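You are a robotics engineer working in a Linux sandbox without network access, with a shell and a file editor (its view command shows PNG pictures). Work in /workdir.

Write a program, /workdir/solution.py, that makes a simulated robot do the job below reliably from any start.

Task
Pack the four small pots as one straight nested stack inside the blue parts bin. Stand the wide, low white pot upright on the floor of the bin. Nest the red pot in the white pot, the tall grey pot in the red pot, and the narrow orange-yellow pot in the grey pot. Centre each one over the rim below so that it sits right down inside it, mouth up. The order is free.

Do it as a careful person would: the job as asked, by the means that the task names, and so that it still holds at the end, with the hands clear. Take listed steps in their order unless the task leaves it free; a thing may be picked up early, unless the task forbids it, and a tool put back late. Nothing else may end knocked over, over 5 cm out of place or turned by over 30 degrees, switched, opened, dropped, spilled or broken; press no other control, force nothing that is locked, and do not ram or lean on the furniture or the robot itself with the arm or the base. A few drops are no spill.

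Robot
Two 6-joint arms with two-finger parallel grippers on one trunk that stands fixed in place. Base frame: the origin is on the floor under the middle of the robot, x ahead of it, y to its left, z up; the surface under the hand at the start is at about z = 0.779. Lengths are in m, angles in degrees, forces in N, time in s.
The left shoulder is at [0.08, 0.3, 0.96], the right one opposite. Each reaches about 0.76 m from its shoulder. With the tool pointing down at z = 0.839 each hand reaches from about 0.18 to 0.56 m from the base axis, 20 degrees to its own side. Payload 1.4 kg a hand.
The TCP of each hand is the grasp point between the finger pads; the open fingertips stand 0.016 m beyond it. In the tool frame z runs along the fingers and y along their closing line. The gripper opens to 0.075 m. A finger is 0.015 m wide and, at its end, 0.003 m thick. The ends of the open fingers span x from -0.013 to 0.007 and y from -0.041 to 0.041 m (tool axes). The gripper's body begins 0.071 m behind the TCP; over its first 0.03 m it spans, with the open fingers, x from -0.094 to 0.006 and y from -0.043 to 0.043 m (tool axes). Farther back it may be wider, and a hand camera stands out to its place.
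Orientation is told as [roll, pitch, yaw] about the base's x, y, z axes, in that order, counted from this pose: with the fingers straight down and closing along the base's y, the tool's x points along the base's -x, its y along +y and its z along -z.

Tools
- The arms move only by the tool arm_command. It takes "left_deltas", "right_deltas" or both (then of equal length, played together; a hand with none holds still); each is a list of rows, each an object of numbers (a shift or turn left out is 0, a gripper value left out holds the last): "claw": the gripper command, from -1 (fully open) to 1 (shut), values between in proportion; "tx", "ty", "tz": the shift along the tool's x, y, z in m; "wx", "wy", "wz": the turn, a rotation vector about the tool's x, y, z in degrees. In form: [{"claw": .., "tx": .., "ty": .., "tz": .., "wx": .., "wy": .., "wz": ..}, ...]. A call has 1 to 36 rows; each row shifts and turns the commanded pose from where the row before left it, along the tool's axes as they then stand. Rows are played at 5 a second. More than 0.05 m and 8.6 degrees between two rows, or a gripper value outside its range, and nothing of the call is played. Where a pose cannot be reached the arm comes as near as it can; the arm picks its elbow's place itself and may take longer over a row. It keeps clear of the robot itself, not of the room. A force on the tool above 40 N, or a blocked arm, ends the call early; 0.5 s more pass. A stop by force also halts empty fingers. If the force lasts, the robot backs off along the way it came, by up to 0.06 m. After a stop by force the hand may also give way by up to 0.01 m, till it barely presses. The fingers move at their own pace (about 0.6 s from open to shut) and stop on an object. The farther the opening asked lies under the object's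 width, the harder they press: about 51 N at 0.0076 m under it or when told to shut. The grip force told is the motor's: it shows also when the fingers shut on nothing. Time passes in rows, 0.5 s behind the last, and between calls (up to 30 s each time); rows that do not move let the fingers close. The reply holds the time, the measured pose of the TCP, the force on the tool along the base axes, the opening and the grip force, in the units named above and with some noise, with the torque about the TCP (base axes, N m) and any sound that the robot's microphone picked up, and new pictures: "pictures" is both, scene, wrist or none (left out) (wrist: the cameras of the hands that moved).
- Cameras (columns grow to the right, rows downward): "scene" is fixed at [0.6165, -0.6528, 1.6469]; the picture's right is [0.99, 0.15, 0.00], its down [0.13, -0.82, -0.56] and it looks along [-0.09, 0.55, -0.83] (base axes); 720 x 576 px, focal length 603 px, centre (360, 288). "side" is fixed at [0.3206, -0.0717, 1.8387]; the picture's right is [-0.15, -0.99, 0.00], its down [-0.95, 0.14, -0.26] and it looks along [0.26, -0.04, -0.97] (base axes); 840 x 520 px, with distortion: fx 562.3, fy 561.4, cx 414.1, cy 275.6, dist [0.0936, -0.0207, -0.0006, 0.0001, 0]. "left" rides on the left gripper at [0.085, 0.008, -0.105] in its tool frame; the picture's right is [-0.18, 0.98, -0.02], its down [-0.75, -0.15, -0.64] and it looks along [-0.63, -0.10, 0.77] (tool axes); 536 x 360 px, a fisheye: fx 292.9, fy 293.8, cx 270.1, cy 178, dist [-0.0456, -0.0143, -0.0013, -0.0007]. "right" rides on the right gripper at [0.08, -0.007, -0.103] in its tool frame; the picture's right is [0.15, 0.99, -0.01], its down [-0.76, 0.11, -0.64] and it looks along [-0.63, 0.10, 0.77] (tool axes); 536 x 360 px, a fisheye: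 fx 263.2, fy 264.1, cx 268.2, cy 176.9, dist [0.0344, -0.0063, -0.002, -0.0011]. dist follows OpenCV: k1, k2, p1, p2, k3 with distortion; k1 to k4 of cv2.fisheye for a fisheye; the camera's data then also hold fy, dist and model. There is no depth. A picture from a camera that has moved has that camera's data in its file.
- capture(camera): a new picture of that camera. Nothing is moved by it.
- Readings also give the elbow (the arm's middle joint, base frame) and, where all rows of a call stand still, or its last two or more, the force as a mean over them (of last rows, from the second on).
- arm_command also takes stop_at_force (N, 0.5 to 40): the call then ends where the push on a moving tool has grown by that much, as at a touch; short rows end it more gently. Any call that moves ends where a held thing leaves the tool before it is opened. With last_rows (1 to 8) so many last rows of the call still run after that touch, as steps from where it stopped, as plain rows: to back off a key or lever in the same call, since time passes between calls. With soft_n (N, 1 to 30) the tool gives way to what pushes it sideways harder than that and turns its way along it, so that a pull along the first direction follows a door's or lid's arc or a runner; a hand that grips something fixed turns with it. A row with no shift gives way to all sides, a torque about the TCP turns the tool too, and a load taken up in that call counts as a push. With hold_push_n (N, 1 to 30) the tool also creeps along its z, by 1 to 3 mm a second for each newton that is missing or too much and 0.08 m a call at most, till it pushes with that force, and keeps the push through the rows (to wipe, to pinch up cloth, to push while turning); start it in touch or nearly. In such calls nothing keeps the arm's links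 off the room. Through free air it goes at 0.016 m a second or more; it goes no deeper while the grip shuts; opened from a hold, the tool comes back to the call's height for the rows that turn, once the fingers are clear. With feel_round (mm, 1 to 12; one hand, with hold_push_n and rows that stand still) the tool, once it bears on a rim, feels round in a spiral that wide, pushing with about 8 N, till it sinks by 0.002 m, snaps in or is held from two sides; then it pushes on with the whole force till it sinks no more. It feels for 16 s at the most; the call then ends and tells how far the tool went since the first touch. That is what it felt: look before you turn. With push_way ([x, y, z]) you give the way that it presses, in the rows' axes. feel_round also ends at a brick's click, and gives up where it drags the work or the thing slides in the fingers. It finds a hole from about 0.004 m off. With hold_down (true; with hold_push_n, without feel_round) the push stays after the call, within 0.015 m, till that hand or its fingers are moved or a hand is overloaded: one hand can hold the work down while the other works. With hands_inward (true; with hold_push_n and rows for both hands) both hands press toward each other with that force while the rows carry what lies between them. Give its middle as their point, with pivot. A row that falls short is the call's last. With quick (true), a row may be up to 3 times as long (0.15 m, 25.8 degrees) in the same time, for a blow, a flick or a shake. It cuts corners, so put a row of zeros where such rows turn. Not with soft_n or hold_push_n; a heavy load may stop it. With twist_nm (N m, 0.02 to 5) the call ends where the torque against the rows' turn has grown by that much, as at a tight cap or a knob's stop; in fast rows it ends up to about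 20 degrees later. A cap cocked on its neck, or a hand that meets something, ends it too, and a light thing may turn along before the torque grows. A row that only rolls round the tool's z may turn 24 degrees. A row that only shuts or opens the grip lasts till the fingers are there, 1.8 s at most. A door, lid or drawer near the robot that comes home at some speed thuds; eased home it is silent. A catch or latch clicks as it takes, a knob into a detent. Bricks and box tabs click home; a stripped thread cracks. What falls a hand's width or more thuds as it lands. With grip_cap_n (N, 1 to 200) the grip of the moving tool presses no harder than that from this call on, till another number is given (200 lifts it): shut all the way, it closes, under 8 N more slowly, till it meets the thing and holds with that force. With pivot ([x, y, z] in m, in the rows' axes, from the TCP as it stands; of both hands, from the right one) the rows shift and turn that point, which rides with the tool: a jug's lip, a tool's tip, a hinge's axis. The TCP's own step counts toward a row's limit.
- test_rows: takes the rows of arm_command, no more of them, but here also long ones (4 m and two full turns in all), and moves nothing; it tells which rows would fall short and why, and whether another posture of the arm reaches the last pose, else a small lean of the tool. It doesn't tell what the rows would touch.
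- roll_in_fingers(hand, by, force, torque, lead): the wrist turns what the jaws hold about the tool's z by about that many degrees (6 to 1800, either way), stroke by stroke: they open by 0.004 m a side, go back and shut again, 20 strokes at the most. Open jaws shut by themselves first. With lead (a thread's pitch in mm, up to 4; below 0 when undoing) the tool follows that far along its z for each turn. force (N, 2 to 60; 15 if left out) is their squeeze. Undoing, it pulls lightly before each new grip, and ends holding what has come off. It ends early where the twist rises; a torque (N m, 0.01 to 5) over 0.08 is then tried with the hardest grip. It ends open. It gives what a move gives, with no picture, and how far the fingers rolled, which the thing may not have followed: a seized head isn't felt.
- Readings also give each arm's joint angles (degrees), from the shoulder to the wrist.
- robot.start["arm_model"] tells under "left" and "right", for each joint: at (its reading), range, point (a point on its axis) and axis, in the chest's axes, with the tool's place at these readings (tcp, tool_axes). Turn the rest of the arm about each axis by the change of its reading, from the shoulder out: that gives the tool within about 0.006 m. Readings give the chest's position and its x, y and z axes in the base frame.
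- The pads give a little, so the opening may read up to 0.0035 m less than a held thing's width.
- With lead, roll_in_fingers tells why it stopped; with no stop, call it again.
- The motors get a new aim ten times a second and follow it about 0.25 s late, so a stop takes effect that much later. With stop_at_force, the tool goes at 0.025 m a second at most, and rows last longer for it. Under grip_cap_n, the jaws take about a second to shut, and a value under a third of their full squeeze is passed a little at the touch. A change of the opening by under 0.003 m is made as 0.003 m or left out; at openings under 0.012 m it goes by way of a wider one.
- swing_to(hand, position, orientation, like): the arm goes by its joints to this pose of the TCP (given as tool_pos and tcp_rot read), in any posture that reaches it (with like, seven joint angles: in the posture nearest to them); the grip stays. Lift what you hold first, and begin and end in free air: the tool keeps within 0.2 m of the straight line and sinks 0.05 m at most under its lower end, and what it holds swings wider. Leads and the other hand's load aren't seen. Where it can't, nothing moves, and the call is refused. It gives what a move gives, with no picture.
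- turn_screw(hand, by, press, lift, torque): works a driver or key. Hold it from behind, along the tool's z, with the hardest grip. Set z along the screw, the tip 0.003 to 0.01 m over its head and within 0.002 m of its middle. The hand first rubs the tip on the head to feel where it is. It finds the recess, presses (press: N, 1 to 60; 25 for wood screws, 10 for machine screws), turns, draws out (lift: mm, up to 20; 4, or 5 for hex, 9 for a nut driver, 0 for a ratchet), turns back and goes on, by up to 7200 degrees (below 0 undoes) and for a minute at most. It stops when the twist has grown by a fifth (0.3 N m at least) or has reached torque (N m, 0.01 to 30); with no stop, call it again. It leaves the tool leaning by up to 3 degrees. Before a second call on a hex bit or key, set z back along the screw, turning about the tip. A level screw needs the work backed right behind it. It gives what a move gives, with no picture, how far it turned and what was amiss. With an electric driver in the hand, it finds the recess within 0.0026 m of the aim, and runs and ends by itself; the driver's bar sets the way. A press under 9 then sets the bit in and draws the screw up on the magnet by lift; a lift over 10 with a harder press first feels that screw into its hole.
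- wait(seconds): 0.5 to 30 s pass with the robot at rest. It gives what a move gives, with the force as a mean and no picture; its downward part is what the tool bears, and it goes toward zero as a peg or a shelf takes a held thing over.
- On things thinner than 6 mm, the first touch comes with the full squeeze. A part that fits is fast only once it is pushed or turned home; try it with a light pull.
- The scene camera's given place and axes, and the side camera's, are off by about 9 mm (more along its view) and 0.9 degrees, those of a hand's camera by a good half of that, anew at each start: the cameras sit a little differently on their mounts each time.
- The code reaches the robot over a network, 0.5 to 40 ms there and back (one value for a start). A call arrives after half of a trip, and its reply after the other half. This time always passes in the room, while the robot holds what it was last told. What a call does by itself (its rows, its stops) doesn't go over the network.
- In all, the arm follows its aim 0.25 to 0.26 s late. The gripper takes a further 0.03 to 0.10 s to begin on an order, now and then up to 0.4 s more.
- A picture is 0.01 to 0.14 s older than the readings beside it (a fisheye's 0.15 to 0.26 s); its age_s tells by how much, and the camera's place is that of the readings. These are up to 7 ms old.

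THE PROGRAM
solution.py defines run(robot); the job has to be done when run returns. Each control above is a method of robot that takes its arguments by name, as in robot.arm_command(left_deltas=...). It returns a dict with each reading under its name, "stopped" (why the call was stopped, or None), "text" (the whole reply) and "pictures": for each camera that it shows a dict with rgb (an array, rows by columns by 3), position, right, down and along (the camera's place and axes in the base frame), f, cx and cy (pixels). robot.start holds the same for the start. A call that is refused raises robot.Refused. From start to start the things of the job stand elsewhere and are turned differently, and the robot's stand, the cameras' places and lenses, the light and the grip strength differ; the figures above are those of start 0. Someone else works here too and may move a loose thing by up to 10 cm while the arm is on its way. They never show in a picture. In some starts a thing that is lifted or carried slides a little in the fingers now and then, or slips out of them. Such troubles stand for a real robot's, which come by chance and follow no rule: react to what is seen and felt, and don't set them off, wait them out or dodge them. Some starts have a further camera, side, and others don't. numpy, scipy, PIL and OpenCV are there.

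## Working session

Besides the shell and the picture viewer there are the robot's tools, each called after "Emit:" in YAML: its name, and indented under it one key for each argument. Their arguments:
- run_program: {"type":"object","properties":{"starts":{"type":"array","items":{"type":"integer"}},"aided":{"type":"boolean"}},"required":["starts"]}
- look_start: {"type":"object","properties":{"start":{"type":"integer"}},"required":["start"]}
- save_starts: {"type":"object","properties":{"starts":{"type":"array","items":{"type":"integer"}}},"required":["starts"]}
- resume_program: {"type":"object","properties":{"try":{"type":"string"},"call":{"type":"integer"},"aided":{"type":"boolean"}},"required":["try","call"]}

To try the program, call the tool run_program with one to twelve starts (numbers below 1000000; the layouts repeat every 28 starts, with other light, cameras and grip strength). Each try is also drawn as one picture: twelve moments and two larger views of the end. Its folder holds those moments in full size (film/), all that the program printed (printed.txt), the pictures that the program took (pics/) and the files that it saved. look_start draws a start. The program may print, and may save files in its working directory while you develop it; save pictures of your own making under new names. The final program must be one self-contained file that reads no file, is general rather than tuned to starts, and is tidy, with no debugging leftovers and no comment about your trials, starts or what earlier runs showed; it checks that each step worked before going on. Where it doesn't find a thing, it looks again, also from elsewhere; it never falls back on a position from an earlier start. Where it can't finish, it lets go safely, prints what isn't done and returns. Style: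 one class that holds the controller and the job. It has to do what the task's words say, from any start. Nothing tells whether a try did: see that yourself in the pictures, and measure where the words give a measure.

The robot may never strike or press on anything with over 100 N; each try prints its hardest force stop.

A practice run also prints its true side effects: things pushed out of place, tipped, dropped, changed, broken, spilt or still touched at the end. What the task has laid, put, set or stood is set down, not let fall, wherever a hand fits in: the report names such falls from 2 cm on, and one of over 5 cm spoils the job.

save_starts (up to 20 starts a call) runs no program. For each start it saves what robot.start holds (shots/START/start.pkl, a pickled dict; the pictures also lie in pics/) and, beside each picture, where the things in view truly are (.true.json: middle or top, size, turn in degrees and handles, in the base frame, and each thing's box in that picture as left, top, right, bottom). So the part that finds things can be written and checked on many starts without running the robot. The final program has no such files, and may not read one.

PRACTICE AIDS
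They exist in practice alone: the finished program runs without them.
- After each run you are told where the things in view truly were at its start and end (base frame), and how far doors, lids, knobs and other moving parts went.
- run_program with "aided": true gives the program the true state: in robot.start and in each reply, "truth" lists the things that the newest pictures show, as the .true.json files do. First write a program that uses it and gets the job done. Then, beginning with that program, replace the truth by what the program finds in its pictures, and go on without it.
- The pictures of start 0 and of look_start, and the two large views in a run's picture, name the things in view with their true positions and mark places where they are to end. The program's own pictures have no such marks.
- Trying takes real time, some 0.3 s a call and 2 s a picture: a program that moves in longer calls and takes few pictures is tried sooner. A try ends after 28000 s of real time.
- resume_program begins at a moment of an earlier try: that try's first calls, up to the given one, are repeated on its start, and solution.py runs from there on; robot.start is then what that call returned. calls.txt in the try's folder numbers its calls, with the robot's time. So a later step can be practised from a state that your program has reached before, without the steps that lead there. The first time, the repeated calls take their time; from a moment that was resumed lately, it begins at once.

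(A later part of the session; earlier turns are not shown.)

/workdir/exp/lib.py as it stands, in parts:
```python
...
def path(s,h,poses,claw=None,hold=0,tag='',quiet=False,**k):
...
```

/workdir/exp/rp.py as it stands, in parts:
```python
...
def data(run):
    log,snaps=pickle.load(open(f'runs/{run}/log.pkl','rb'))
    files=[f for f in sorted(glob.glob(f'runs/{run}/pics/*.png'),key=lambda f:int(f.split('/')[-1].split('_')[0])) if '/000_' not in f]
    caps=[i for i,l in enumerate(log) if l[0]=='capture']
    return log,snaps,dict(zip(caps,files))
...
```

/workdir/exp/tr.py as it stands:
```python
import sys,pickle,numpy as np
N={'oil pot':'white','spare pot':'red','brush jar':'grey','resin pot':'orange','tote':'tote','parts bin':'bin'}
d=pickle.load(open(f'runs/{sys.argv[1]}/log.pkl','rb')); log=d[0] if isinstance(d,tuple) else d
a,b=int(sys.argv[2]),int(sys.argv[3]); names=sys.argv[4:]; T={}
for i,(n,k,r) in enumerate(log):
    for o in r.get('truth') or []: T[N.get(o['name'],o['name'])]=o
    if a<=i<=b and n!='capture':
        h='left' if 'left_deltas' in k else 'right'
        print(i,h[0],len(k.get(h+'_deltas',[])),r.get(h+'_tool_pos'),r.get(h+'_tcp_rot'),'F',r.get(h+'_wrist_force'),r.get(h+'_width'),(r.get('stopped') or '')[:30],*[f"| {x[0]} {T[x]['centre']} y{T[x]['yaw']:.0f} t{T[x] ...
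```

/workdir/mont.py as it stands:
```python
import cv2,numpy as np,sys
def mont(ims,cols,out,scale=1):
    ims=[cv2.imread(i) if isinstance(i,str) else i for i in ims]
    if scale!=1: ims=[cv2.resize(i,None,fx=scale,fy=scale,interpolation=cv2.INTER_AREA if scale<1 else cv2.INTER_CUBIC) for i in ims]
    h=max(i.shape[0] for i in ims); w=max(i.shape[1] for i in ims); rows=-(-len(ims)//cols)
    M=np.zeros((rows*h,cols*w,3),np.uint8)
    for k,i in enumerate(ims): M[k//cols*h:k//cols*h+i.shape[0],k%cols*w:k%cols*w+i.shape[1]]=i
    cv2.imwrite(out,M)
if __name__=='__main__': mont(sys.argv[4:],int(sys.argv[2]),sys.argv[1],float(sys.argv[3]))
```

Emit:
run_program:
  starts: [1,2,3,4,5,6,35,8,9,10,11,12]
  aided: true

```text
start 1: the program ran to its end; ended at 241 s after 212 calls; force stops 0; side effects: none; picture: runs/011_start1/film.png
truly, at the start (base frame, m): oil pot middle [0.554, 0.092, 0.812], turned -36.0 degrees; tote top [0.559, -0.192, 0.791], turned 108.0 degrees; spare pot middle [0.653, -0.388, 0.822], turned -171.0 degrees; brush jar middle [0.762, -0.301, 0.842], turned -146.0 degrees; resin pot middle [0.768, 0.124, 0.827], turned 71.0 degrees; parts bin middle [0.559, -0.192, 0.847], turned 108.0 degrees
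truly, at the end (base frame, m): oil pot middle [0.578, -0.19, 0.816], turned -106.0 degrees; spare pot middle [0.578, -0.19, 0.83], turned 176.0 degrees; brush jar middle [0.579, -0.191, 0.873], turned 175.0 degrees; resin pot middle [0.579, -0.191, 0.878], turned 32.0 degrees; parts bin middle [0.559, -0.192, 0.847], turned 108.0 degrees

start 2: the program ran to its end; ended at 219 s after 192 calls; force stops 0; side effects: none; picture: runs/011_start2/film.png
truly, at the start (base frame, m): oil pot middle [0.351, 0.554, 0.81], turned 125.0 degrees; tote top [0.446, 0.354, 0.789], turned 53.0 degrees; spare pot middle [0.602, 0.231, 0.82], turned -1.0 degrees; brush jar middle [0.705, 0.502, 0.84], turned 87.0 degrees; resin pot middle [0.511, 0.694, 0.825], turned 93.0 degrees; parts bin middle [0.446, 0.354, 0.844], turned 53.0 degrees
truly, at the end (base frame, m): oil pot middle [0.464, 0.343, 0.814], turned 122.0 degrees; tote top [0.446, 0.354, 0.789], turned 53.0 degrees; spare pot middle [0.464, 0.344, 0.828], turned -2.0 degrees; brush jar middle [0.466, 0.344, 0.871], turned 97.0 degrees; resin pot middle [0.467, 0.344, 0.892], turned 50.0 degrees; parts bin middle [0.446, 0.354, 0.844], turned 53.0 degrees
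the orange pot is no longer where it was

start 3: the program ran to its end; ended at 308 s after 228 calls; force stops 0; side effects: none; picture: runs/011_start3/film.png
truly, at the start (base frame, m): oil pot middle [0.508, 0.528, 0.798], turned -147.0 degrees; tote top [0.435, 0.27, 0.776], turned -99.0 degrees; spare pot middle [0.587, 0.0, 0.808], turned -53.0 degrees; brush jar middle [0.734, 0.053, 0.828], turned -99.0 degrees; resin pot middle [0.633, 0.525, 0.813], turned -161.0 degrees; parts bin middle [0.435, 0.27, 0.831], turned -99.0 degrees
truly, at the end (base frame, m): oil pot middle [0.42, 0.271, 0.802], turned -100.0 degrees; spare pot middle [0.42, 0.27, 0.815], turned 4.0 degrees; brush jar middle [0.422, 0.27, 0.858], turned -76.0 degrees; resin pot middle [0.422, 0.269, 0.863], turned 174.0 degrees; parts bin middle [0.435, 0.27, 0.831], turned -99.0 degrees
stopped in row 6 (left hand): the held thing left the tool; the commanded pose is now the measured one
the white pot is no longer where it was

start 4: the program ran to its end; ended at 263 s after 227 calls; force stops 0; side effects: none; picture: runs/011_start4/film.png
truly, at the start (base frame, m): oil pot middle [0.626, 0.318, 0.81], turned -144.0 degrees; tote top [0.589, -0.043, 0.788], turned 136.0 degrees; spare pot middle [0.618, -0.325, 0.82], turned -18.0 degrees; brush jar middle [0.777, -0.242, 0.839], turned -95.0 degrees; resin pot middle [0.818, 0.212, 0.824], turned -155.0 degrees; parts bin middle [0.589, -0.043, 0.844], turned 136.0 degrees
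truly, at the end (base frame, m): oil pot middle [0.6, -0.057, 0.814], turned 173.0 degrees; spare pot middle [0.599, -0.057, 0.827], turned 19.0 degrees; brush jar middle [0.6, -0.057, 0.87], turned -59.0 degrees; resin pot middle [0.6, -0.058, 0.894], turned 170.0 degrees; parts bin middle [0.589, -0.043, 0.844], turned 136.0 degrees
the grey pot is no longer where it was

start 5: the program ran to its end; ended at 303 s after 260 calls; force stops 0; side effects: none; picture: runs/011_start5/film.png
truly, at the start (base frame, m): oil pot middle [0.488, 0.384, 0.799], turned -9.0 degrees; tote top [0.633, 0.117, 0.777], turned 3.0 degrees; spare pot middle [0.561, -0.107, 0.809], turned -132.0 degrees; brush jar middle [0.696, -0.102, 0.829], turned -32.0 degrees; resin pot middle [0.623, 0.284, 0.814], turned -95.0 degrees
truly, at the end (base frame, m): oil pot middle [0.633, 0.098, 0.803], turned -74.0 degrees; tote top [0.634, 0.118, 0.777], turned 3.0 degrees; spare pot middle [0.633, 0.098, 0.817], turned -128.0 degrees; brush jar middle [0.632, 0.099, 0.859], turned -26.0 degrees; resin pot middle [0.632, 0.099, 0.865], turned -62.0 degrees; parts bin middle [0.634, 0.118, 0.832], turned 3.0 degrees
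the white pot is no longer where it was
stopped in row 7 (left hand): the held thing left the tool; the commanded pose is now the measured one

start 6: the program ran to its end; ended at 209 s after 187 calls; force stops 0; side effects: none; picture: runs/011_start6/film.png
truly, at the start (base frame, m): oil pot middle [0.326, 0.573, 0.806], turned 87.0 degrees; tote top [0.498, 0.309, 0.785], turned 50.0 degrees; spare pot middle [0.715, 0.169, 0.816], turned 84.0 degrees; brush jar middle [0.684, 0.515, 0.836], turned 45.0 degrees; resin pot middle [0.402, 0.694, 0.821], turned 164.0 degrees; parts bin middle [0.498, 0.309, 0.838], turned 50.0 degrees
truly, at the end (base frame, m): oil pot middle [0.51, 0.298, 0.81], turned 71.0 degrees; spare pot middle [0.51, 0.298, 0.824], turned 93.0 degrees; brush jar middle [0.511, 0.298, 0.866], turned 40.0 degrees; resin pot middle [0.511, 0.298, 0.872], turned 113.0 degrees; parts bin middle [0.498, 0.309, 0.838], turned 50.0 degrees

start 35: the program ran to its end; ended at 229 s after 194 calls; force stops 0; side effects: none; picture: runs/011_start35/film.png
truly, at the start (base frame, m): oil pot middle [0.138, 0.827, 0.801], turned 116.0 degrees; tote top [0.316, 0.492, 0.78], turned -59.0 degrees; spare pot middle [0.594, 0.337, 0.811], turned -169.0 degrees; brush jar middle [0.556, 0.561, 0.831], turned 84.0 degrees; resin pot middle [0.225, 0.767, 0.816], turned -3.0 degrees; parts bin middle [0.316, 0.492, 0.831], turned -59.0 degrees
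truly, at the end (base frame, m): oil pot middle [0.304, 0.481, 0.805], turned 111.0 degrees; spare pot middle [0.304, 0.481, 0.819], turned -104.0 degrees; brush jar middle [0.305, 0.481, 0.862], turned 83.0 degrees; resin pot middle [0.306, 0.481, 0.884], turned -36.0 degrees; parts bin middle [0.316, 0.492, 0.831], turned -59.0 degrees

start 8: the program ran to its end; ended at 233 s after 198 calls; force stops 0; side effects: none; picture: runs/011_start8/film.png
truly, at the start (base frame, m): oil pot middle [0.314, 0.113, 0.795], turned -21.0 degrees; tote top [0.498, -0.092, 0.774], turned -30.0 degrees; spare pot middle [0.683, -0.145, 0.805], turned 69.0 degrees; brush jar middle [0.714, 0.07, 0.825], turned 141.0 degrees; resin pot middle [0.518, 0.187, 0.81], turned -28.0 degrees; parts bin middle [0.498, -0.092, 0.826], turned -30.0 degrees
truly, at the end (base frame, m): oil pot middle [0.506, -0.097, 0.799], turned -81.0 degrees; tote top [0.498, -0.092, 0.774], turned -30.0 degrees; spare pot middle [0.506, -0.097, 0.813], turned 60.0 degrees; brush jar middle [0.506, -0.098, 0.856], turned 99.0 degrees; resin pot middle [0.506, -0.099, 0.861], turned -47.0 degrees; parts bin middle [0.498, -0.092, 0.826], turned -30.0 degrees

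start 9: the program ran to its end; ended at 338 s after 277 calls; force stops 3, the hardest at 48 N; side effects: none; picture: runs/011_start9/film.png
truly, at the start (base frame, m): oil pot middle [0.662, -0.308, 0.814], turned 138.0 degrees; tote top [0.502, -0.436, 0.793], turned 102.0 degrees; spare pot middle [0.308, -0.716, 0.824], turned 123.0 degrees; brush jar middle [0.474, -0.754, 0.844], turned 123.0 degrees; resin pot middle [0.699, -0.537, 0.829], turned 150.0 degrees; parts bin middle [0.502, -0.436, 0.849], turned 102.0 degrees
truly, at the end (base frame, m): oil pot middle [0.447, -0.368, 0.818], turned 38.0 degrees; tote top [0.475, -0.395, 0.793], turned 84.0 degrees; spare pot middle [0.447, -0.368, 0.832], turned 78.0 degrees; brush jar middle [0.446, -0.368, 0.876], turned 93.0 degrees; resin pot middle [0.699, -0.537, 0.829], turned 150.0 degrees; parts bin middle [0.475, -0.395, 0.849], turned 84.0 degrees
stopped in row 5 (right hand): the force on the tool passed its limit at 42 N (the readings are from after the stop); the commanded pose is now the measured one
the fingers did not get round the orange pot
stopped in row 5 (right hand): the force on the tool passed its limit at 41 N (the readings are from after the stop); the commanded pose is now the measured one
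the fingers did not get round the orange pot
stopped in row 3 (right hand): the force on the tool passed its limit at 48 N (the readings are from after the stop); the commanded pose is now the measured one
the fingers did not get round the orange pot

start 10: the program ran to its end; ended at 312 s after 267 calls; force stops 0; side effects: none; picture: runs/011_start10/film.png
truly, at the start (base frame, m): oil pot middle [0.475, 0.513, 0.803], turned -51.0 degrees; tote top [0.544, 0.318, 0.781], turned 97.0 degrees; spare pot middle [0.465, -0.143, 0.813], turned 2.0 degrees; brush jar middle [0.71, -0.076, 0.832], turned 43.0 degrees; resin pot middle [0.642, 0.49, 0.817], turned -167.0 degrees; parts bin middle [0.544, 0.318, 0.833], turned 97.0 degrees
truly, at the end (base frame, m): oil pot middle [0.563, 0.314, 0.806], turned -143.0 degrees; spare pot middle [0.563, 0.314, 0.82], turned 15.0 degrees; brush jar middle [0.564, 0.315, 0.863], turned 88.0 degrees; resin pot middle [0.564, 0.315, 0.868], turned -166.0 degrees; parts bin middle [0.544, 0.318, 0.833], turned 97.0 degrees
the fingers did not get round the orange pot
the fingers did not get round the orange pot

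start 11: the program ran to its end; ended at 269 s after 240 calls; force stops 0; side effects: none; picture: runs/011_start11/film.png
truly, at the start (base frame, m): oil pot middle [0.586, 0.171, 0.799], turned 146.0 degrees; tote top [0.582, -0.017, 0.777], turned -76.0 degrees; spare pot middle [0.601, -0.165, 0.809], turned -149.0 degrees; brush jar middle [0.733, -0.327, 0.828], turned -53.0 degrees; resin pot middle [0.723, 0.256, 0.813], turned 103.0 degrees; parts bin middle [0.582, -0.017, 0.832], turned -76.0 degrees
truly, at the end (base frame, m): oil pot middle [0.569, -0.02, 0.803], turned 131.0 degrees; spare pot middle [0.568, -0.02, 0.816], turned -140.0 degrees; brush jar middle [0.569, -0.021, 0.859], turned -25.0 degrees; resin pot middle [0.569, -0.021, 0.865], turned 81.0 degrees; parts bin middle [0.582, -0.017, 0.832], turned -76.0 degrees

start 12: the program ran to its end; ended at 210 s after 189 calls; force stops 0; side effects: none; picture: runs/011_start12/film.png
truly, at the start (base frame, m): oil pot middle [0.672, -0.199, 0.808], turned 74.0 degrees; tote top [0.546, -0.425, 0.786], turned 155.0 degrees; spare pot middle [0.423, -0.601, 0.818], turned 54.0 degrees; brush jar middle [0.468, -0.681, 0.838], turned -83.0 degrees; resin pot middle [0.76, -0.337, 0.823], turned -48.0 degrees; parts bin middle [0.546, -0.425, 0.838], turned 155.0 degrees
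truly, at the end (base frame, m): oil pot middle [0.549, -0.426, 0.811], turned -3.0 degrees; spare pot middle [0.549, -0.426, 0.825], turned 85.0 degrees; brush jar middle [0.55, -0.426, 0.868], turned -64.0 degrees; resin pot middle [0.55, -0.426, 0.873], turned -30.0 degrees; parts bin middle [0.546, -0.425, 0.838], turned 155.0 degrees
```

```bash
cd /workdir; cat > exp/sum.py <<'EOF'
import sys,glob,re
for d in sorted(glob.glob(f'runs/{sys.argv[1]}_start*'),key=lambda d:int(d.split('start')[1])):
    out=d[5:]+':'
    for l in open(d+'/log.txt'):
        w=l.split(); t=re.search(r'true \[(.*?)\] tilt (\d+) (\d+) rel (\S+)',l); e=re.search(r'est \[(.*?)\]',l)
        f=lambda x:','.join('%d'%round(float(a)) for a in x.split())
        if len(w)<2: continue
        if w[1]=='plan': out+=f"\n   {w[0]} {w[2]} {w[3][0]}{'' if w[4]=='final' else ' RELAY'} t{w[w.index('tilt')+1]} T{w[w.index('total')+1]}"
        elif w[1]=='TELL' and w[2] in('hover','down','RESULT','entered'): out+=f" |{w[2][:4]} "+(f"{f(t[1])} t{t[2]}"+(f" r{t[4][:-2]}" if 'orange' in l else '') if t else '')+(f" (est {f(e[1])})" if e and (w[2]=='RESULT' or not t) else '')
        elif w[1] in('SETBACK','HEARD'): out+=f" !!{w[0]} "+' '.join(w[2:])[:70]
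        elif w[1]=='END': out+='\n   '+l.strip()
    print(out)
EOF
python3 exp/sum.py 011
```

```text
011_start1:
   #10 white r t37 T3.6 |down 16,5,7 t2 |RESU 17,4,1 t0 (est 17,4,3)
   #54 red r t37 T1.8 |hove -1,1,57 t1 |ente 0,1,38 t1 |down 1,-1,6 t0 |RESU 0,0,4 t0 (est 0,-2,4)
   #114 grey r t65 T3.8 |hove -1,0,78 t0 |ente 0,0,56 t0 |down 0,0,26 t0 |RESU 0,0,24 t0 (est 0,0,22)
   #164 orange l t73 T5.6 |hove 1,1,111 t1 r9 |ente 3,-1,96 t1 r9 |down 0,1,47 t1 r9 |RESU 0,0,20 t1 r1 (est 1,-1,22)
   #212 END cpu 57 pics 114 clock 241
011_start2:
   #10 white l t22 T0.4 |down 16,-11,4 t1 |RESU 16,-11,2 t0 (est 14,-11,4)
   #49 red l t30 T0.7 |hove 1,0,57 t1 |ente 1,1,34 t1 |down 1,1,5 t1 |RESU 0,0,4 t0 (est 0,0,4)
   #95 grey l t57 T2.0 |hove 1,0,79 t1 |ente 2,0,54 t1 |down 0,0,26 t0 |RESU 1,0,24 t1 (est 0,2,22)
   #141 orange l t43 T0.9 !!#145 the orange pot is no longer where it was
   #151 orange l t37 T0.7 |hove 1,1,119 t1 r-13 |ente 0,2,95 t1 r-12 |down 1,0,47 t1 r-12 |RESU 1,0,36 t1 r-11 (est -2,3,34)
   #192 END cpu 55 pics 113 clock 218
011_start3:
   #10 white l t30 T1.0 !!#24 stopped in row 6 (left hand): the held thing left the tool; the comman
   #31 white l t30 T0.9 !!#35 the white pot is no longer where it was
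   #41 white l t30 T0.9 |down -18,3,4 t1 |RESU -17,2,3 t0 (est -17,2,4)
   #79 red l t43 T1.2 |hove -1,-1,56 t1 |ente 1,0,33 t3 |down 0,0,4 t0 |RESU 0,0,4 t0 (est 1,1,3)
   #125 grey l t69 T3.8 |hove -1,0,73 t1 |ente 1,0,57 t1 |down 0,-1,27 t1 |RESU 1,-1,24 t1 (est -1,-5,22)
   #180 orange l t48 T1.1 |hove 0,1,119 t0 r-1 |ente 1,0,90 t1 r-1 |down 1,-1,49 t0 r-2 |RESU 0,-1,20 t2 r-2 (est -2,1,22)
   #228 END cpu 105 pics 128 clock 308
011_start4:
   #10 white l t48 T5.8 |down 10,-13,4 t4 |RESU 10,-13,2 t0 (est 11,-13,3)
   #51 red r t37 T1.4 |hove -2,1,55 t1 |ente -3,0,32 t1 |down 0,1,4 t1 |RESU 0,0,3 t0 (est 1,1,4)
   #109 grey r t69 T3.9 !!#113 the grey pot is no longer where it was
   #119 grey r t69 T5.1 |hove 2,-1,80 t1 |ente 1,0,58 t1 |down -1,0,27 t1 |RESU 0,0,24 t0 (est 1,1,23)
   #178 orange l t73 T18.8 |hove 0,0,116 t1 r14 |ente 1,-2,96 t0 r14 |down 0,-1,55 t0 r14 |RESU 0,-1,39 t1 r13 (est 0,-1,37)
   #227 END cpu 63 pics 125 clock 263
011_start5:
   #10 white l t37 T2.2 !!#14 the white pot is no longer where it was
   #21 white l t37 T2.2 !!#38 stopped in row 7 (left hand): the held thing left the tool; the comman
   #44 white l t37 T2.2 |down -1,-16,7 t3 |RESU -1,-17,3 t0 (est -1,-17,4)
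   #84 red l t43 T2.3 |hove -5,-7,59 t1 |ente 2,-12,50 t2 |hove 2,-2,56 t1 |ente 3,-2,39 t0 |down 0,0,7 t0 |RESU -1,0,4 t0 (est 1,2,6)
   #143 grey r t69 T3.5 |hove -8,-5,69 t1 |ente -1,0,48 t2 |down 0,1,27 t1 |RESU 0,1,23 t1 (est 0,-1,21)
   #208 orange l t53 T2.2 |hove 0,0,115 t0 r-9 |ente -1,0,92 t0 r-9 |down 0,-1,49 t1 r-9 |RESU 0,0,21 t1 r0 (est 0,-1,22)
   #260 END cpu 82 pics 144 clock 303
011_start6:
   #10 white l t22 T0.5 |down 13,-10,9 t1 |RESU 11,-12,4 t0 (est 10,-12,6)
   #49 red l t48 T3.5 |hove -1,-1,57 t1 |ente 0,0,35 t1 |down 0,0,5 t1 |RESU 0,0,4 t0 (est 0,1,4)
   #93 grey l t53 T1.8 |hove 0,0,79 t1 |ente 0,0,55 t0 |down 1,0,27 t0 |RESU 1,0,24 t1 (est -1,0,24)
   #141 orange l t37 T0.6 |hove 0,0,116 t1 r2 |ente 1,-3,92 t1 r2 |down 1,1,49 t1 r2 |RESU 0,0,21 t1 r1 (est 1,0,20)
   #187 END cpu 54 pics 110 clock 208
011_start8:
   #10 white r t30 T0.6 |down 1,-1,9 t1 |RESU 1,-1,5 t0 (est 0,-1,6)
   #48 red r t48 T1.5 |hove 0,0,57 t1 |ente 2,-1,36 t1 |down 1,0,5 t0 |RESU 0,0,4 t0 (est 0,0,5)
   #101 grey l t69 T4.2 |hove 0,-1,78 t0 |ente 1,-2,53 t1 |down 0,-1,25 t1 |RESU 0,-1,24 t1 (est 1,-2,22)
   #154 orange r t53 T1.7 |hove -1,-1,119 t0 r-3 |ente 0,-1,95 t0 r-3 |down 0,-1,48 t1 r-3 |RESU 0,-1,20 t2 r-2 (est 0,-3,22)
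   #198 END cpu 64 pics 110 clock 233
011_start9:
   #10 white r t30 T1.8 |down 15,4,3 t2 |RESU 15,3,1 t0 (est 13,3,3)
   #51 red r t30 T0.6 |hove 0,0,58 t1 |ente 1,0,36 t1 |down 0,0,5 t1 |RESU 0,0,4 t0 (est 0,0,4)
   #108 grey r t43 T1.0 |hove 2,1,78 t0 |ente 7,-2,63 t3 |hove 2,2,79 t1 |ente 8,1,64 t3 |hove 2,3,81 t1 |ente 1,3,58 t1 |down 0,1,25 t0 |RESU 0,1,24 t1 (est 2,0,22)
   #185 orange r t61 T4.5 !!#197 stopped in row 5 (right hand): the force on the tool passed its limit 
   #203 orange r t61 T4.4 !!#214 the fingers did not get round the orange pot
   #220 orange r t53 T3.3 !!#228 stopped in row 5 (right hand): the force on the tool passed its limit 
   #234 orange r t53 T3.4 !!#245 the fingers did not get round the orange pot
   #251 orange r t53 T3.4 !!#260 stopped in row 3 (right hand): the force on the tool passed its limit 
   #266 orange r t53 T3.5 !!#277 the fingers did not get round the orange pot
   #277 END cpu 68 pics 147 clock 338
011_start10:
   #10 white l t22 T1.2 |down 17,-1,6 t1 |RESU 16,-1,5 t0 (est 16,-1,7)
   #48 red l t37 T1.3 |hove -1,1,60 t1 |ente 0,1,37 t2 |down 0,0,6 t0 |RESU 0,0,4 t0 (est -1,1,4)
   #103 grey r RELAY t61 T7.0 |down -148,-241,-7 t0
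   #136 grey l t30 T0.5 |hove 0,1,78 t1 |ente 1,1,55 t1 |down 0,0,24 t1 |RESU 0,0,24 t1 (est 0,0,21)
   #180 orange l t43 T1.1 !!#195 the fingers did not get round the orange pot
   #201 orange l t43 T1.1 !!#212 the fingers did not get round the orange pot
   #218 orange l t43 T1.1 |hove 1,0,119 t0 r-9 |ente 1,0,88 t1 r-9 |down 1,0,50 t1 r-9 |RESU 0,0,20 t1 r-2 (est 0,1,21)
   #267 END cpu 63 pics 140 clock 312
011_start11:
   #10 white l t37 T1.0 |down -18,-3,5 t1 |RESU -17,-3,3 t0 (est -17,-4,4)
   #52 red r t43 T1.3 |hove 0,0,59 t1 |ente 0,0,35 t1 |down 0,2,5 t3 |RESU 0,0,3 t0 (est -1,0,4)
   #102 grey r t57 T1.9 |hove 4,-1,76 t0 |ente 11,4,69 t3 |hove 1,4,79 t1 |ente 5,8,68 t3 |hove 2,4,79 t1 |ente 5,6,68 t3 |hove 2,2,83 t1 |ente 1,2,58 t1 |down 1,-1,25 t1 |RESU 0,0,24 t1 (est 2,1,23)
   #187 orange l t53 T1.7 |hove 2,-1,118 t1 r-11 |ente 2,0,96 t0 r-10 |down 1,-1,44 t1 r-10 |RESU 0,0,21 t1 r-2 (est -1,2,19)
   #240 END cpu 64 pics 134 clock 269
011_start12:
   #10 white r t37 T1.6 |down 3,0,6 t1 |RESU 2,0,5 t0 (est 1,0,7)
   #51 red r t30 T0.5 |hove 0,-2,59 t0 |ente 2,-2,35 t0 |down 0,0,6 t0 |RESU 0,0,4 t0 (est -1,0,5)
   #96 grey r t37 T0.7 |hove 0,-1,82 t1 |ente -1,-1,57 t1 |down 1,0,24 t0 |RESU 1,0,24 t0 (est -2,-6,23)
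   #142 orange r t61 T2.5 |hove 0,0,117 t1 r-9 |ente 0,0,91 t1 r-9 |down 0,-1,45 t0 r-9 |RESU 0,0,20 t1 r-2 (est -1,2,22)
   #189 END cpu 50 pics 106 clock 210
011_start35:
   #10 white l t30 T1.0 |down -15,-10,10 t1 |RESU -13,-11,6 t0 (est -14,-11,7)
   #59 red l t37 T0.9 |hove 0,1,57 t2 |ente 0,0,32 t1 |down 0,0,4 t1 |RESU 0,-1,4 t0 (est 0,-1,4)
   #103 grey l t37 T0.7 |hove 1,1,78 t1 |ente 1,0,54 t1 |down 1,0,27 t0 |RESU 0,0,24 t0 (est 0,0,23)
   #151 orange l t30 T0.4 |hove 1,0,121 t0 r-12 |ente 0,-1,95 t0 r-12 |down 1,0,37 t0 r-12 |RESU 1,0,37 t0 r-11 (est -1,0,33)
   #194 END cpu 52 pics 106 clock 228
```

```bash
cd /workdir; grep -h " edge " runs/011_start{1,2,3,4,5,6,35,8,9,10,11,12}/log.txt | cut -c1-70; grep -v " fit " runs/011_start9/log.txt | grep -A22 "^#185 plan" | cut -c1-160;  python3 exp/tr.py 011_start9 186 216 orange bin;  grep -v " fit " runs/011_start10/log.txt | grep -A22 "^#180 plan" | cut -c1-160;  python3 exp/tr.py 011_start10 181 196 orange bin
```

```text
#10 edge 5.11937272991429 -0.5 0.4572151743662905
#10 edge 4.325311086071833 44.5 0.49190713470112724
#10 edge 4.7294223846386885 2.0 0.323256514316062
#10 edge 4.580792246062666 2.5 0.4750413411418543
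#10 edge 6.479229312140322 -1.5 0.40434084267250786
#10 edge 4.329402758502316 44.5 0.4819292880294737
#10 edge 3.9942373982149255 44.0 0.45354059955568543
#10 edge 4.322267295318918 44.5 0.13831512252464928
#10 edge 4.875108044284384 -51.5 0.49116811963744084
#10 edge 5.370095699836922 6.5 0.32681400722682297
#10 edge 5.601512935171452 5.0 0.39690025925230005
#10 edge 6.195374675238745 -38.49999999999999 0.4758746423711343
#185 plan orange right final tilt 61 side 0 gcost 1.5 pick 4.2 total 4.5 direct 4.5
#186 LOOK 30 ('right', 'scene', 'side') pick run
#189   chk orange ri+ scX si. err [-23.6  -6.2  -1.8] tilt 0.0/0
#189 settle [ -9.1  -0.5 -66.3]
#190 settle [ -8.5  -0.3 -60.9]
#191 settle [ 7.5 -2.1  2.1]
#192 settle [1.4 0.5 4.4]
#193 settle [-0.3 -0.3  2.3]
#193 LOOK 31 ('right',) pick run
#194   chk orange ri+ err [-18.3  -4.5  -2.1] tilt 0.0/0
#194 settle [5.2 1.4 1.2]
#195 settle [ 6.9 -0.2  3.4]
#196 settle [ 6.8 -0.4  3.6]
#196 settle [  6.8  -0.4 -22.4]
#197 SETBACK stopped in row 5 (right hand): the force on the tool passed its limit at 42 N (the readings are from after the stop); the commanded pose is now the
#199 LOOK 32 ('scene', 'side', 'left', 'right') survey run
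#203   chk bin sc+ si+ le+ ri+ err [-13.2  -2.7  -3.1] tilt 0.0/0
#203   chk orange sc+ si+ le. ri. err [-15.9  -5.4  -1.7] tilt 0.0/0
#203 plan orange right final tilt 61 side 0 gcost 1.5 pick 4.1 total 4.4 direct 4.4
#204 LOOK 33 ('right', 'scene', 'side') pick run
#207   chk orange ri+ scX si. err [-18.2  -7.6  -1.7] tilt 0.0/0
#207 settle [ -4.1  -4.6 -43.7]
#208 settle [ -4.3  -4.4 -38.1]
186 r 24 [0.6865, -0.5468, 0.9825] [-5.8, -67.4, 2.1] F [-4.0, 1.2, 9.5] 0.0745  | o [0.699, -0.537, 0.829] y150 t0 | b [0.502, -0.436, 0.849] y102 t0
190 r 6 [0.686, -0.5468, 0.9775] [-7.8, -68.9, 4.2] F [-2.0, 1.7, 8.5] 0.0745  | o [0.699, -0.537, 0.829] y150 t0 | b [0.502, -0.436, 0.849] y102 t0
191 r 6 [0.6728, -0.5462, 0.9133] [-1.3, -61.8, -2.7] F [-1.2, 0.1, 1.9] 0.0749  | o [0.699, -0.537, 0.829] y150 t0 | b [0.502, -0.436, 0.849] y102 t0
192 r 5 [0.6786, -0.5485, 0.9118] [-3.7, -64.9, -0.6] F [-2.0, 1.1, 0.9] 0.0749  | o [0.699, -0.537, 0.829] y150 t0 | b [0.502, -0.436, 0.849] y102 t0
193 r 4 [0.6803, -0.5476, 0.9141] [-4.2, -65.3, 0.0] F [-10.4, 5.2, -1.1] 0.0749  | o [0.699, -0.537, 0.829] y150 t0 | b [0.502, -0.436, 0.849] y102 t0
195 r 4 [0.6792, -0.5461, 0.9117] [-3.6, -63.1, -1.4] F [-17.2, 8.6, 1.6] 0.0745  | o [0.699, -0.537, 0.829] y150 t0 | b [0.502, -0.436, 0.849] y102 t0
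196 r 4 [0.6795, -0.5459, 0.9116] [-3.5, -62.8, -1.8] F [-20.3, 9.7, 2.9] 0.0745  | o [0.699, -0.537, 0.829] y150 t0 | b [0.502, -0.436, 0.849] y102 t0
197 r 5 [0.6792, -0.5498, 0.9102] [-5.2, -63.8, -1.2] F [-2.7, 1.8, 1.5] 0.0749 stopped in row 5 (right hand): | o [0.699, -0.537, 0.829] y150 t0 | b [0.502, -0.436, 0.849] y102 t0
198 r 26 [0.2559, -0.3975, 1.0047] [0.2, -41.9, -24.8] F [1.3, 0.2, 0.1] 0.0749  | o [0.699, -0.537, 0.829] y150 t0 | b [0.502, -0.436, 0.849] y102 t0
199 r 4 [0.2643, -0.3683, 1.0027] [0.5, -39.4, -18.7] F [-2.0, -1.5, -3.2] 0.0749  | o [0.699, -0.537, 0.829] y150 t0 | b [0.502, -0.436, 0.849] y102 t0
204 r 24 [0.689, -0.5441, 0.958] [-6.5, -66.6, 3.1] F [0.9, -0.2, 4.4] 0.0749  | o [0.699, -0.537, 0.829] y150 t0 | b [0.502, -0.436, 0.849] y102 t0
208 r 6 [0.6891, -0.5442, 0.9529] [-4.2, -68.3, 1.2] F [-3.3, 2.1, 6.9] 0.0745  | o [0.699, -0.537, 0.829] y150 t0 | b [0.502, -0.436, 0.849] y102 t0
209 r 6 [0.689, -0.5451, 0.9494] [-4.9, -68.5, 1.9] F [-4.6, 3.8, 9.3] 0.0745  | o [0.699, -0.537, 0.829] y150 t0 | b [0.502, -0.436, 0.849] y102 t0
211 r 6 [0.6895, -0.5461, 0.9478] [-5.3, -67.2, 1.9] F [-19.3, 11.1, 9.0] 0.0742  | o [0.699, -0.537, 0.829] y150 t0 | b [0.502, -0.436, 0.849] y102 t0
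212 r 6 [0.69, -0.5466, 0.9461] [-6.0, -67.3, 2.6] F [-10.5, 6.2, 14.8] 0.0742  | o [0.699, -0.537, 0.829] y150 t0 | b [0.502, -0.436, 0.849] y102 t0
213 r 6 [0.6904, -0.5466, 0.944] [-6.3, -67.4, 2.9] F [-15.9, 6.9, 16.3] 0.0742  | o [0.699, -0.537, 0.829] y150 t0 | b [0.502, -0.436, 0.849] y102 t0
214 r 6 [0.6903, -0.5468, 0.9412] [-6.4, -67.5, 3.1] F [-19.3, 10.4, 18.0] 0.0742  | o [0.699, -0.537, 0.829] y150 t0 | b [0.502, -0.436, 0.849] y102 t0
215 r 25 [0.2582, -0.3879, 0.992] [-2.2, -33.5, -27.1] F [-0.5, -1.7, -0.5] 0.0749  | o [0.699, -0.537, 0.829] y150 t0 | b [0.475, -0.395, 0.849] y84 t0
216 r 5 [0.2673, -0.3611, 1.0071] [0.4, -39.0, -17.4] F [0.0, -0.7, 0.2] 0.0749  | o [0.699, -0.537, 0.829] y150 t0 | b [0.475, -0.395, 0.849] y84 t0
#180 plan orange left final tilt 43 side 0 gcost 0.4 pick 0.8 total 1.1 direct 1.1
#181 LOOK 30 ('left', 'scene', 'side') pick run
#184   chk orange le+ sc+ si. err [-11.9  11.8   2.2] tilt 0.0/0
#184 settle [ -1.1   4.2 -25.1]
#185 settle [ -4.1  -0.6 -12.2]
#186 settle [ 1.3 -1.7  6.8]
#187 settle [ 0.9 -0.3  1.4]
#187 LOOK 31 ('left',) pick run
#188   chk orange le+ err [-9.7  8.9  2.2] tilt 0.0/0
#188 settle [ 3.3 -3.4  0.9]
#189 settle [ 2.8 -3.  -1.2]
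#190 settle [ 2.3 -2.8 -0. ]
#191 settle [ 2.4 -2.7  0.2]
#192 settle [ 2.3 -2.6  0.4]
#193 settle [ 2.4 -2.4  0.6]
#193 settle [  2.4  -2.4 -25.4]
#194 settle [ -3.8  -2.3 -20.8]
#195 settle [ -4.9  -2.8 -19.9]
#195 SETBACK the fingers did not get round the orange pot
#197 LOOK 32 ('scene', 'side', 'left', 'right') survey run
#201   chk bin sc+ si+ le+ ri+ err [-8.3  9.2  1.2] tilt 0.0/0
#201   chk orange sc+ si+ le+ ri. err [-11.9  11.4   2.1] tilt 0.0/0
#201 plan orange left final tilt 43 side 0 gcost 0.4 pick 0.8 total 1.1 direct 1.1
181 l 20 [0.6381, 0.494, 0.9202] [-1.5, -45.6, 8.9] F [-8.3, -2.7, -1.5] 0.075  | o [0.642, 0.49, 0.817] y-167 t0 | b [0.544, 0.318, 0.833] y97 t0
185 l 6 [0.6412, 0.4986, 0.9076] [-0.6, -46.9, 7.6] F [-2.3, -0.5, 4.2] 0.075  | o [0.642, 0.49, 0.817] y-167 t0 | b [0.544, 0.318, 0.833] y97 t0
186 l 5 [0.6362, 0.4996, 0.8883] [-0.1, -45.1, 8.8] F [-3.0, -0.4, 0.5] 0.075  | o [0.642, 0.49, 0.817] y-167 t0 | b [0.544, 0.318, 0.833] y97 t0
187 l 4 [0.6367, 0.4981, 0.8938] [-0.5, -45.1, 8.6] F [-2.2, -0.7, -2.5] 0.075  | o [0.642, 0.49, 0.817] y-167 t0 | b [0.544, 0.318, 0.833] y97 t0
189 l 4 [0.6373, 0.4976, 0.896] [-0.1, -45.1, 8.4] F [2.0, 2.5, 1.4] 0.0749  | o [0.642, 0.49, 0.817] y-167 t0 | b [0.544, 0.318, 0.833] y97 t0
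190 l 4 [0.6378, 0.4974, 0.8949] [-0.3, -45.3, 8.4] F [-1.2, 3.1, 2.1] 0.0749  | o [0.642, 0.49, 0.817] y-167 t0 | b [0.544, 0.318, 0.833] y97 t0
191 l 4 [0.6378, 0.4972, 0.8947] [-0.3, -45.3, 8.5] F [-2.5, 1.6, 1.9] 0.0749  | o [0.642, 0.49, 0.817] y-167 t0 | b [0.544, 0.318, 0.833] y97 t0
192 l 4 [0.638, 0.4971, 0.8946] [-0.2, -45.3, 8.5] F [0.0, 3.7, 1.9] 0.0749  | o [0.642, 0.49, 0.817] y-167 t0 | b [0.544, 0.318, 0.833] y97 t0
193 l 4 [0.6378, 0.4969, 0.8944] [-0.3, -45.3, 8.5] F [-8.4, 0.4, 1.8] 0.0749  | o [0.642, 0.49, 0.817] y-167 t0 | b [0.544, 0.318, 0.833] y97 t0
194 l 6 [0.6439, 0.4966, 0.8903] [-1.4, -47.6, 8.0] F [-7.9, 3.5, 8.0] 0.0747  | o [0.642, 0.49, 0.817] y-167 t0 | b [0.544, 0.318, 0.833] y97 t0
195 l 5 [0.6449, 0.497, 0.8895] [-1.3, -48.2, 7.8] F [-9.8, 2.9, 9.6] 0.0747  | o [0.642, 0.49, 0.817] y-167 t0 | b [0.544, 0.318, 0.833] y97 t0
196 l 22 [0.2677, 0.3597, 1.0022] [2.5, -39.7, 20.7] F [-0.6, 1.8, -1.2] 0.075  | o [0.642, 0.49, 0.817] y-167 t0 | b [0.544, 0.318, 0.833] y97 t0
```

```bash
cd /workdir && export OMP_NUM_THREADS=1; cat > exp/pic.py <<'EOF'
import sys; sys.path[:0]=['exp']
from rp import *
from mont import mont
fs=[]
for a in sys.argv[3:]:
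    run,k=a.split(':'); log,snaps,files=data(run); i,cams=snaps[int(k)][:2]; fs+=[files[i+j] for j in range(len(cams))]
mont(fs,int(sys.argv[1]),'v/a.png',float(sys.argv[2]))
EOF
grep LOOK runs/011_start9/log.txt | grep "#186"; grep LOOK runs/011_start10/log.txt | grep "#181"; python3 exp/pic.py 3 .7 011_start9:$(grep LOOK runs/011_start9/log.txt | grep "#186" | cut -d' ' -f3) 011_start10:$(grep LOOK runs/011_start10/log.txt | grep "#181" | cut -d' ' -f3)
```

```text
#186 LOOK 30 ('right', 'scene', 'side') pick run
#181 LOOK 30 ('left', 'scene', 'side') pick run
```

View /workdir/v/a.png

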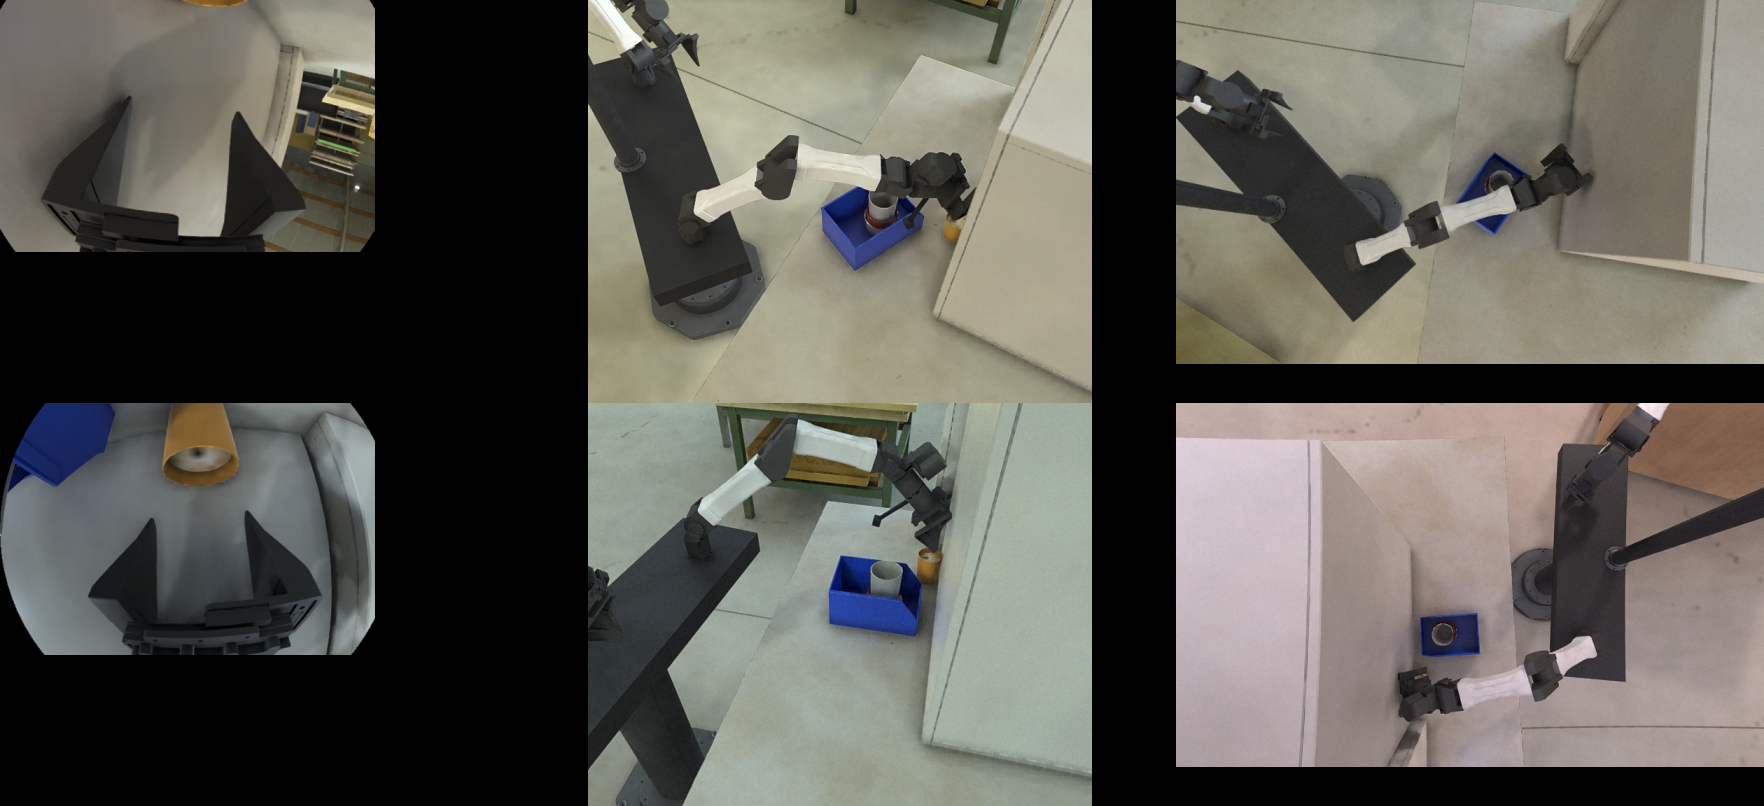

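```bash
cd /workdir && ls && wc -l src/*.py exp/*.py && cat build.sh
```

```text
build.sh
exp
mont.py
o1
o2
pics
runs
shots
show.py
sol_dev.py
solution.py
src
start0
v
   398 src/a_head.py
   120 src/c_core.py
   217 src/d_see.py
   114 src/e_move.py
   101 src/f_plan.py
   242 src/g_job.py
     5 src/z_dev.py
    16 exp/dev.py
    25 exp/e1.py
    22 exp/e2.py
    10 exp/ed.py
    56 exp/f1.py
    22 exp/f2.py
    29 exp/f3.py
    23 exp/f4.py
    41 exp/g1.py
    35 exp/g2.py
    41 exp/harness.py
    20 exp/kin0.py
    11 exp/l1.py
    21 exp/l2.py
    81 exp/lib.py
    20 exp/p1.py
     7 exp/pic.py
    38 exp/probe.py
    26 exp/rp.py
    12 exp/sum.py
     6 exp/t0.py
    16 exp/t1.py
    29 exp/t2.py
    16 exp/t3.py
     9 exp/tr.py
    86 exp/vis.py
  1915 total
cat src/[a-z]_*.py > sol_dev.py
( cat sol_dev.py; echo; echo "NOSIDE=${1:-0}"; cat exp/harness.py ) > solution.py
python3 -c "import solution"
```

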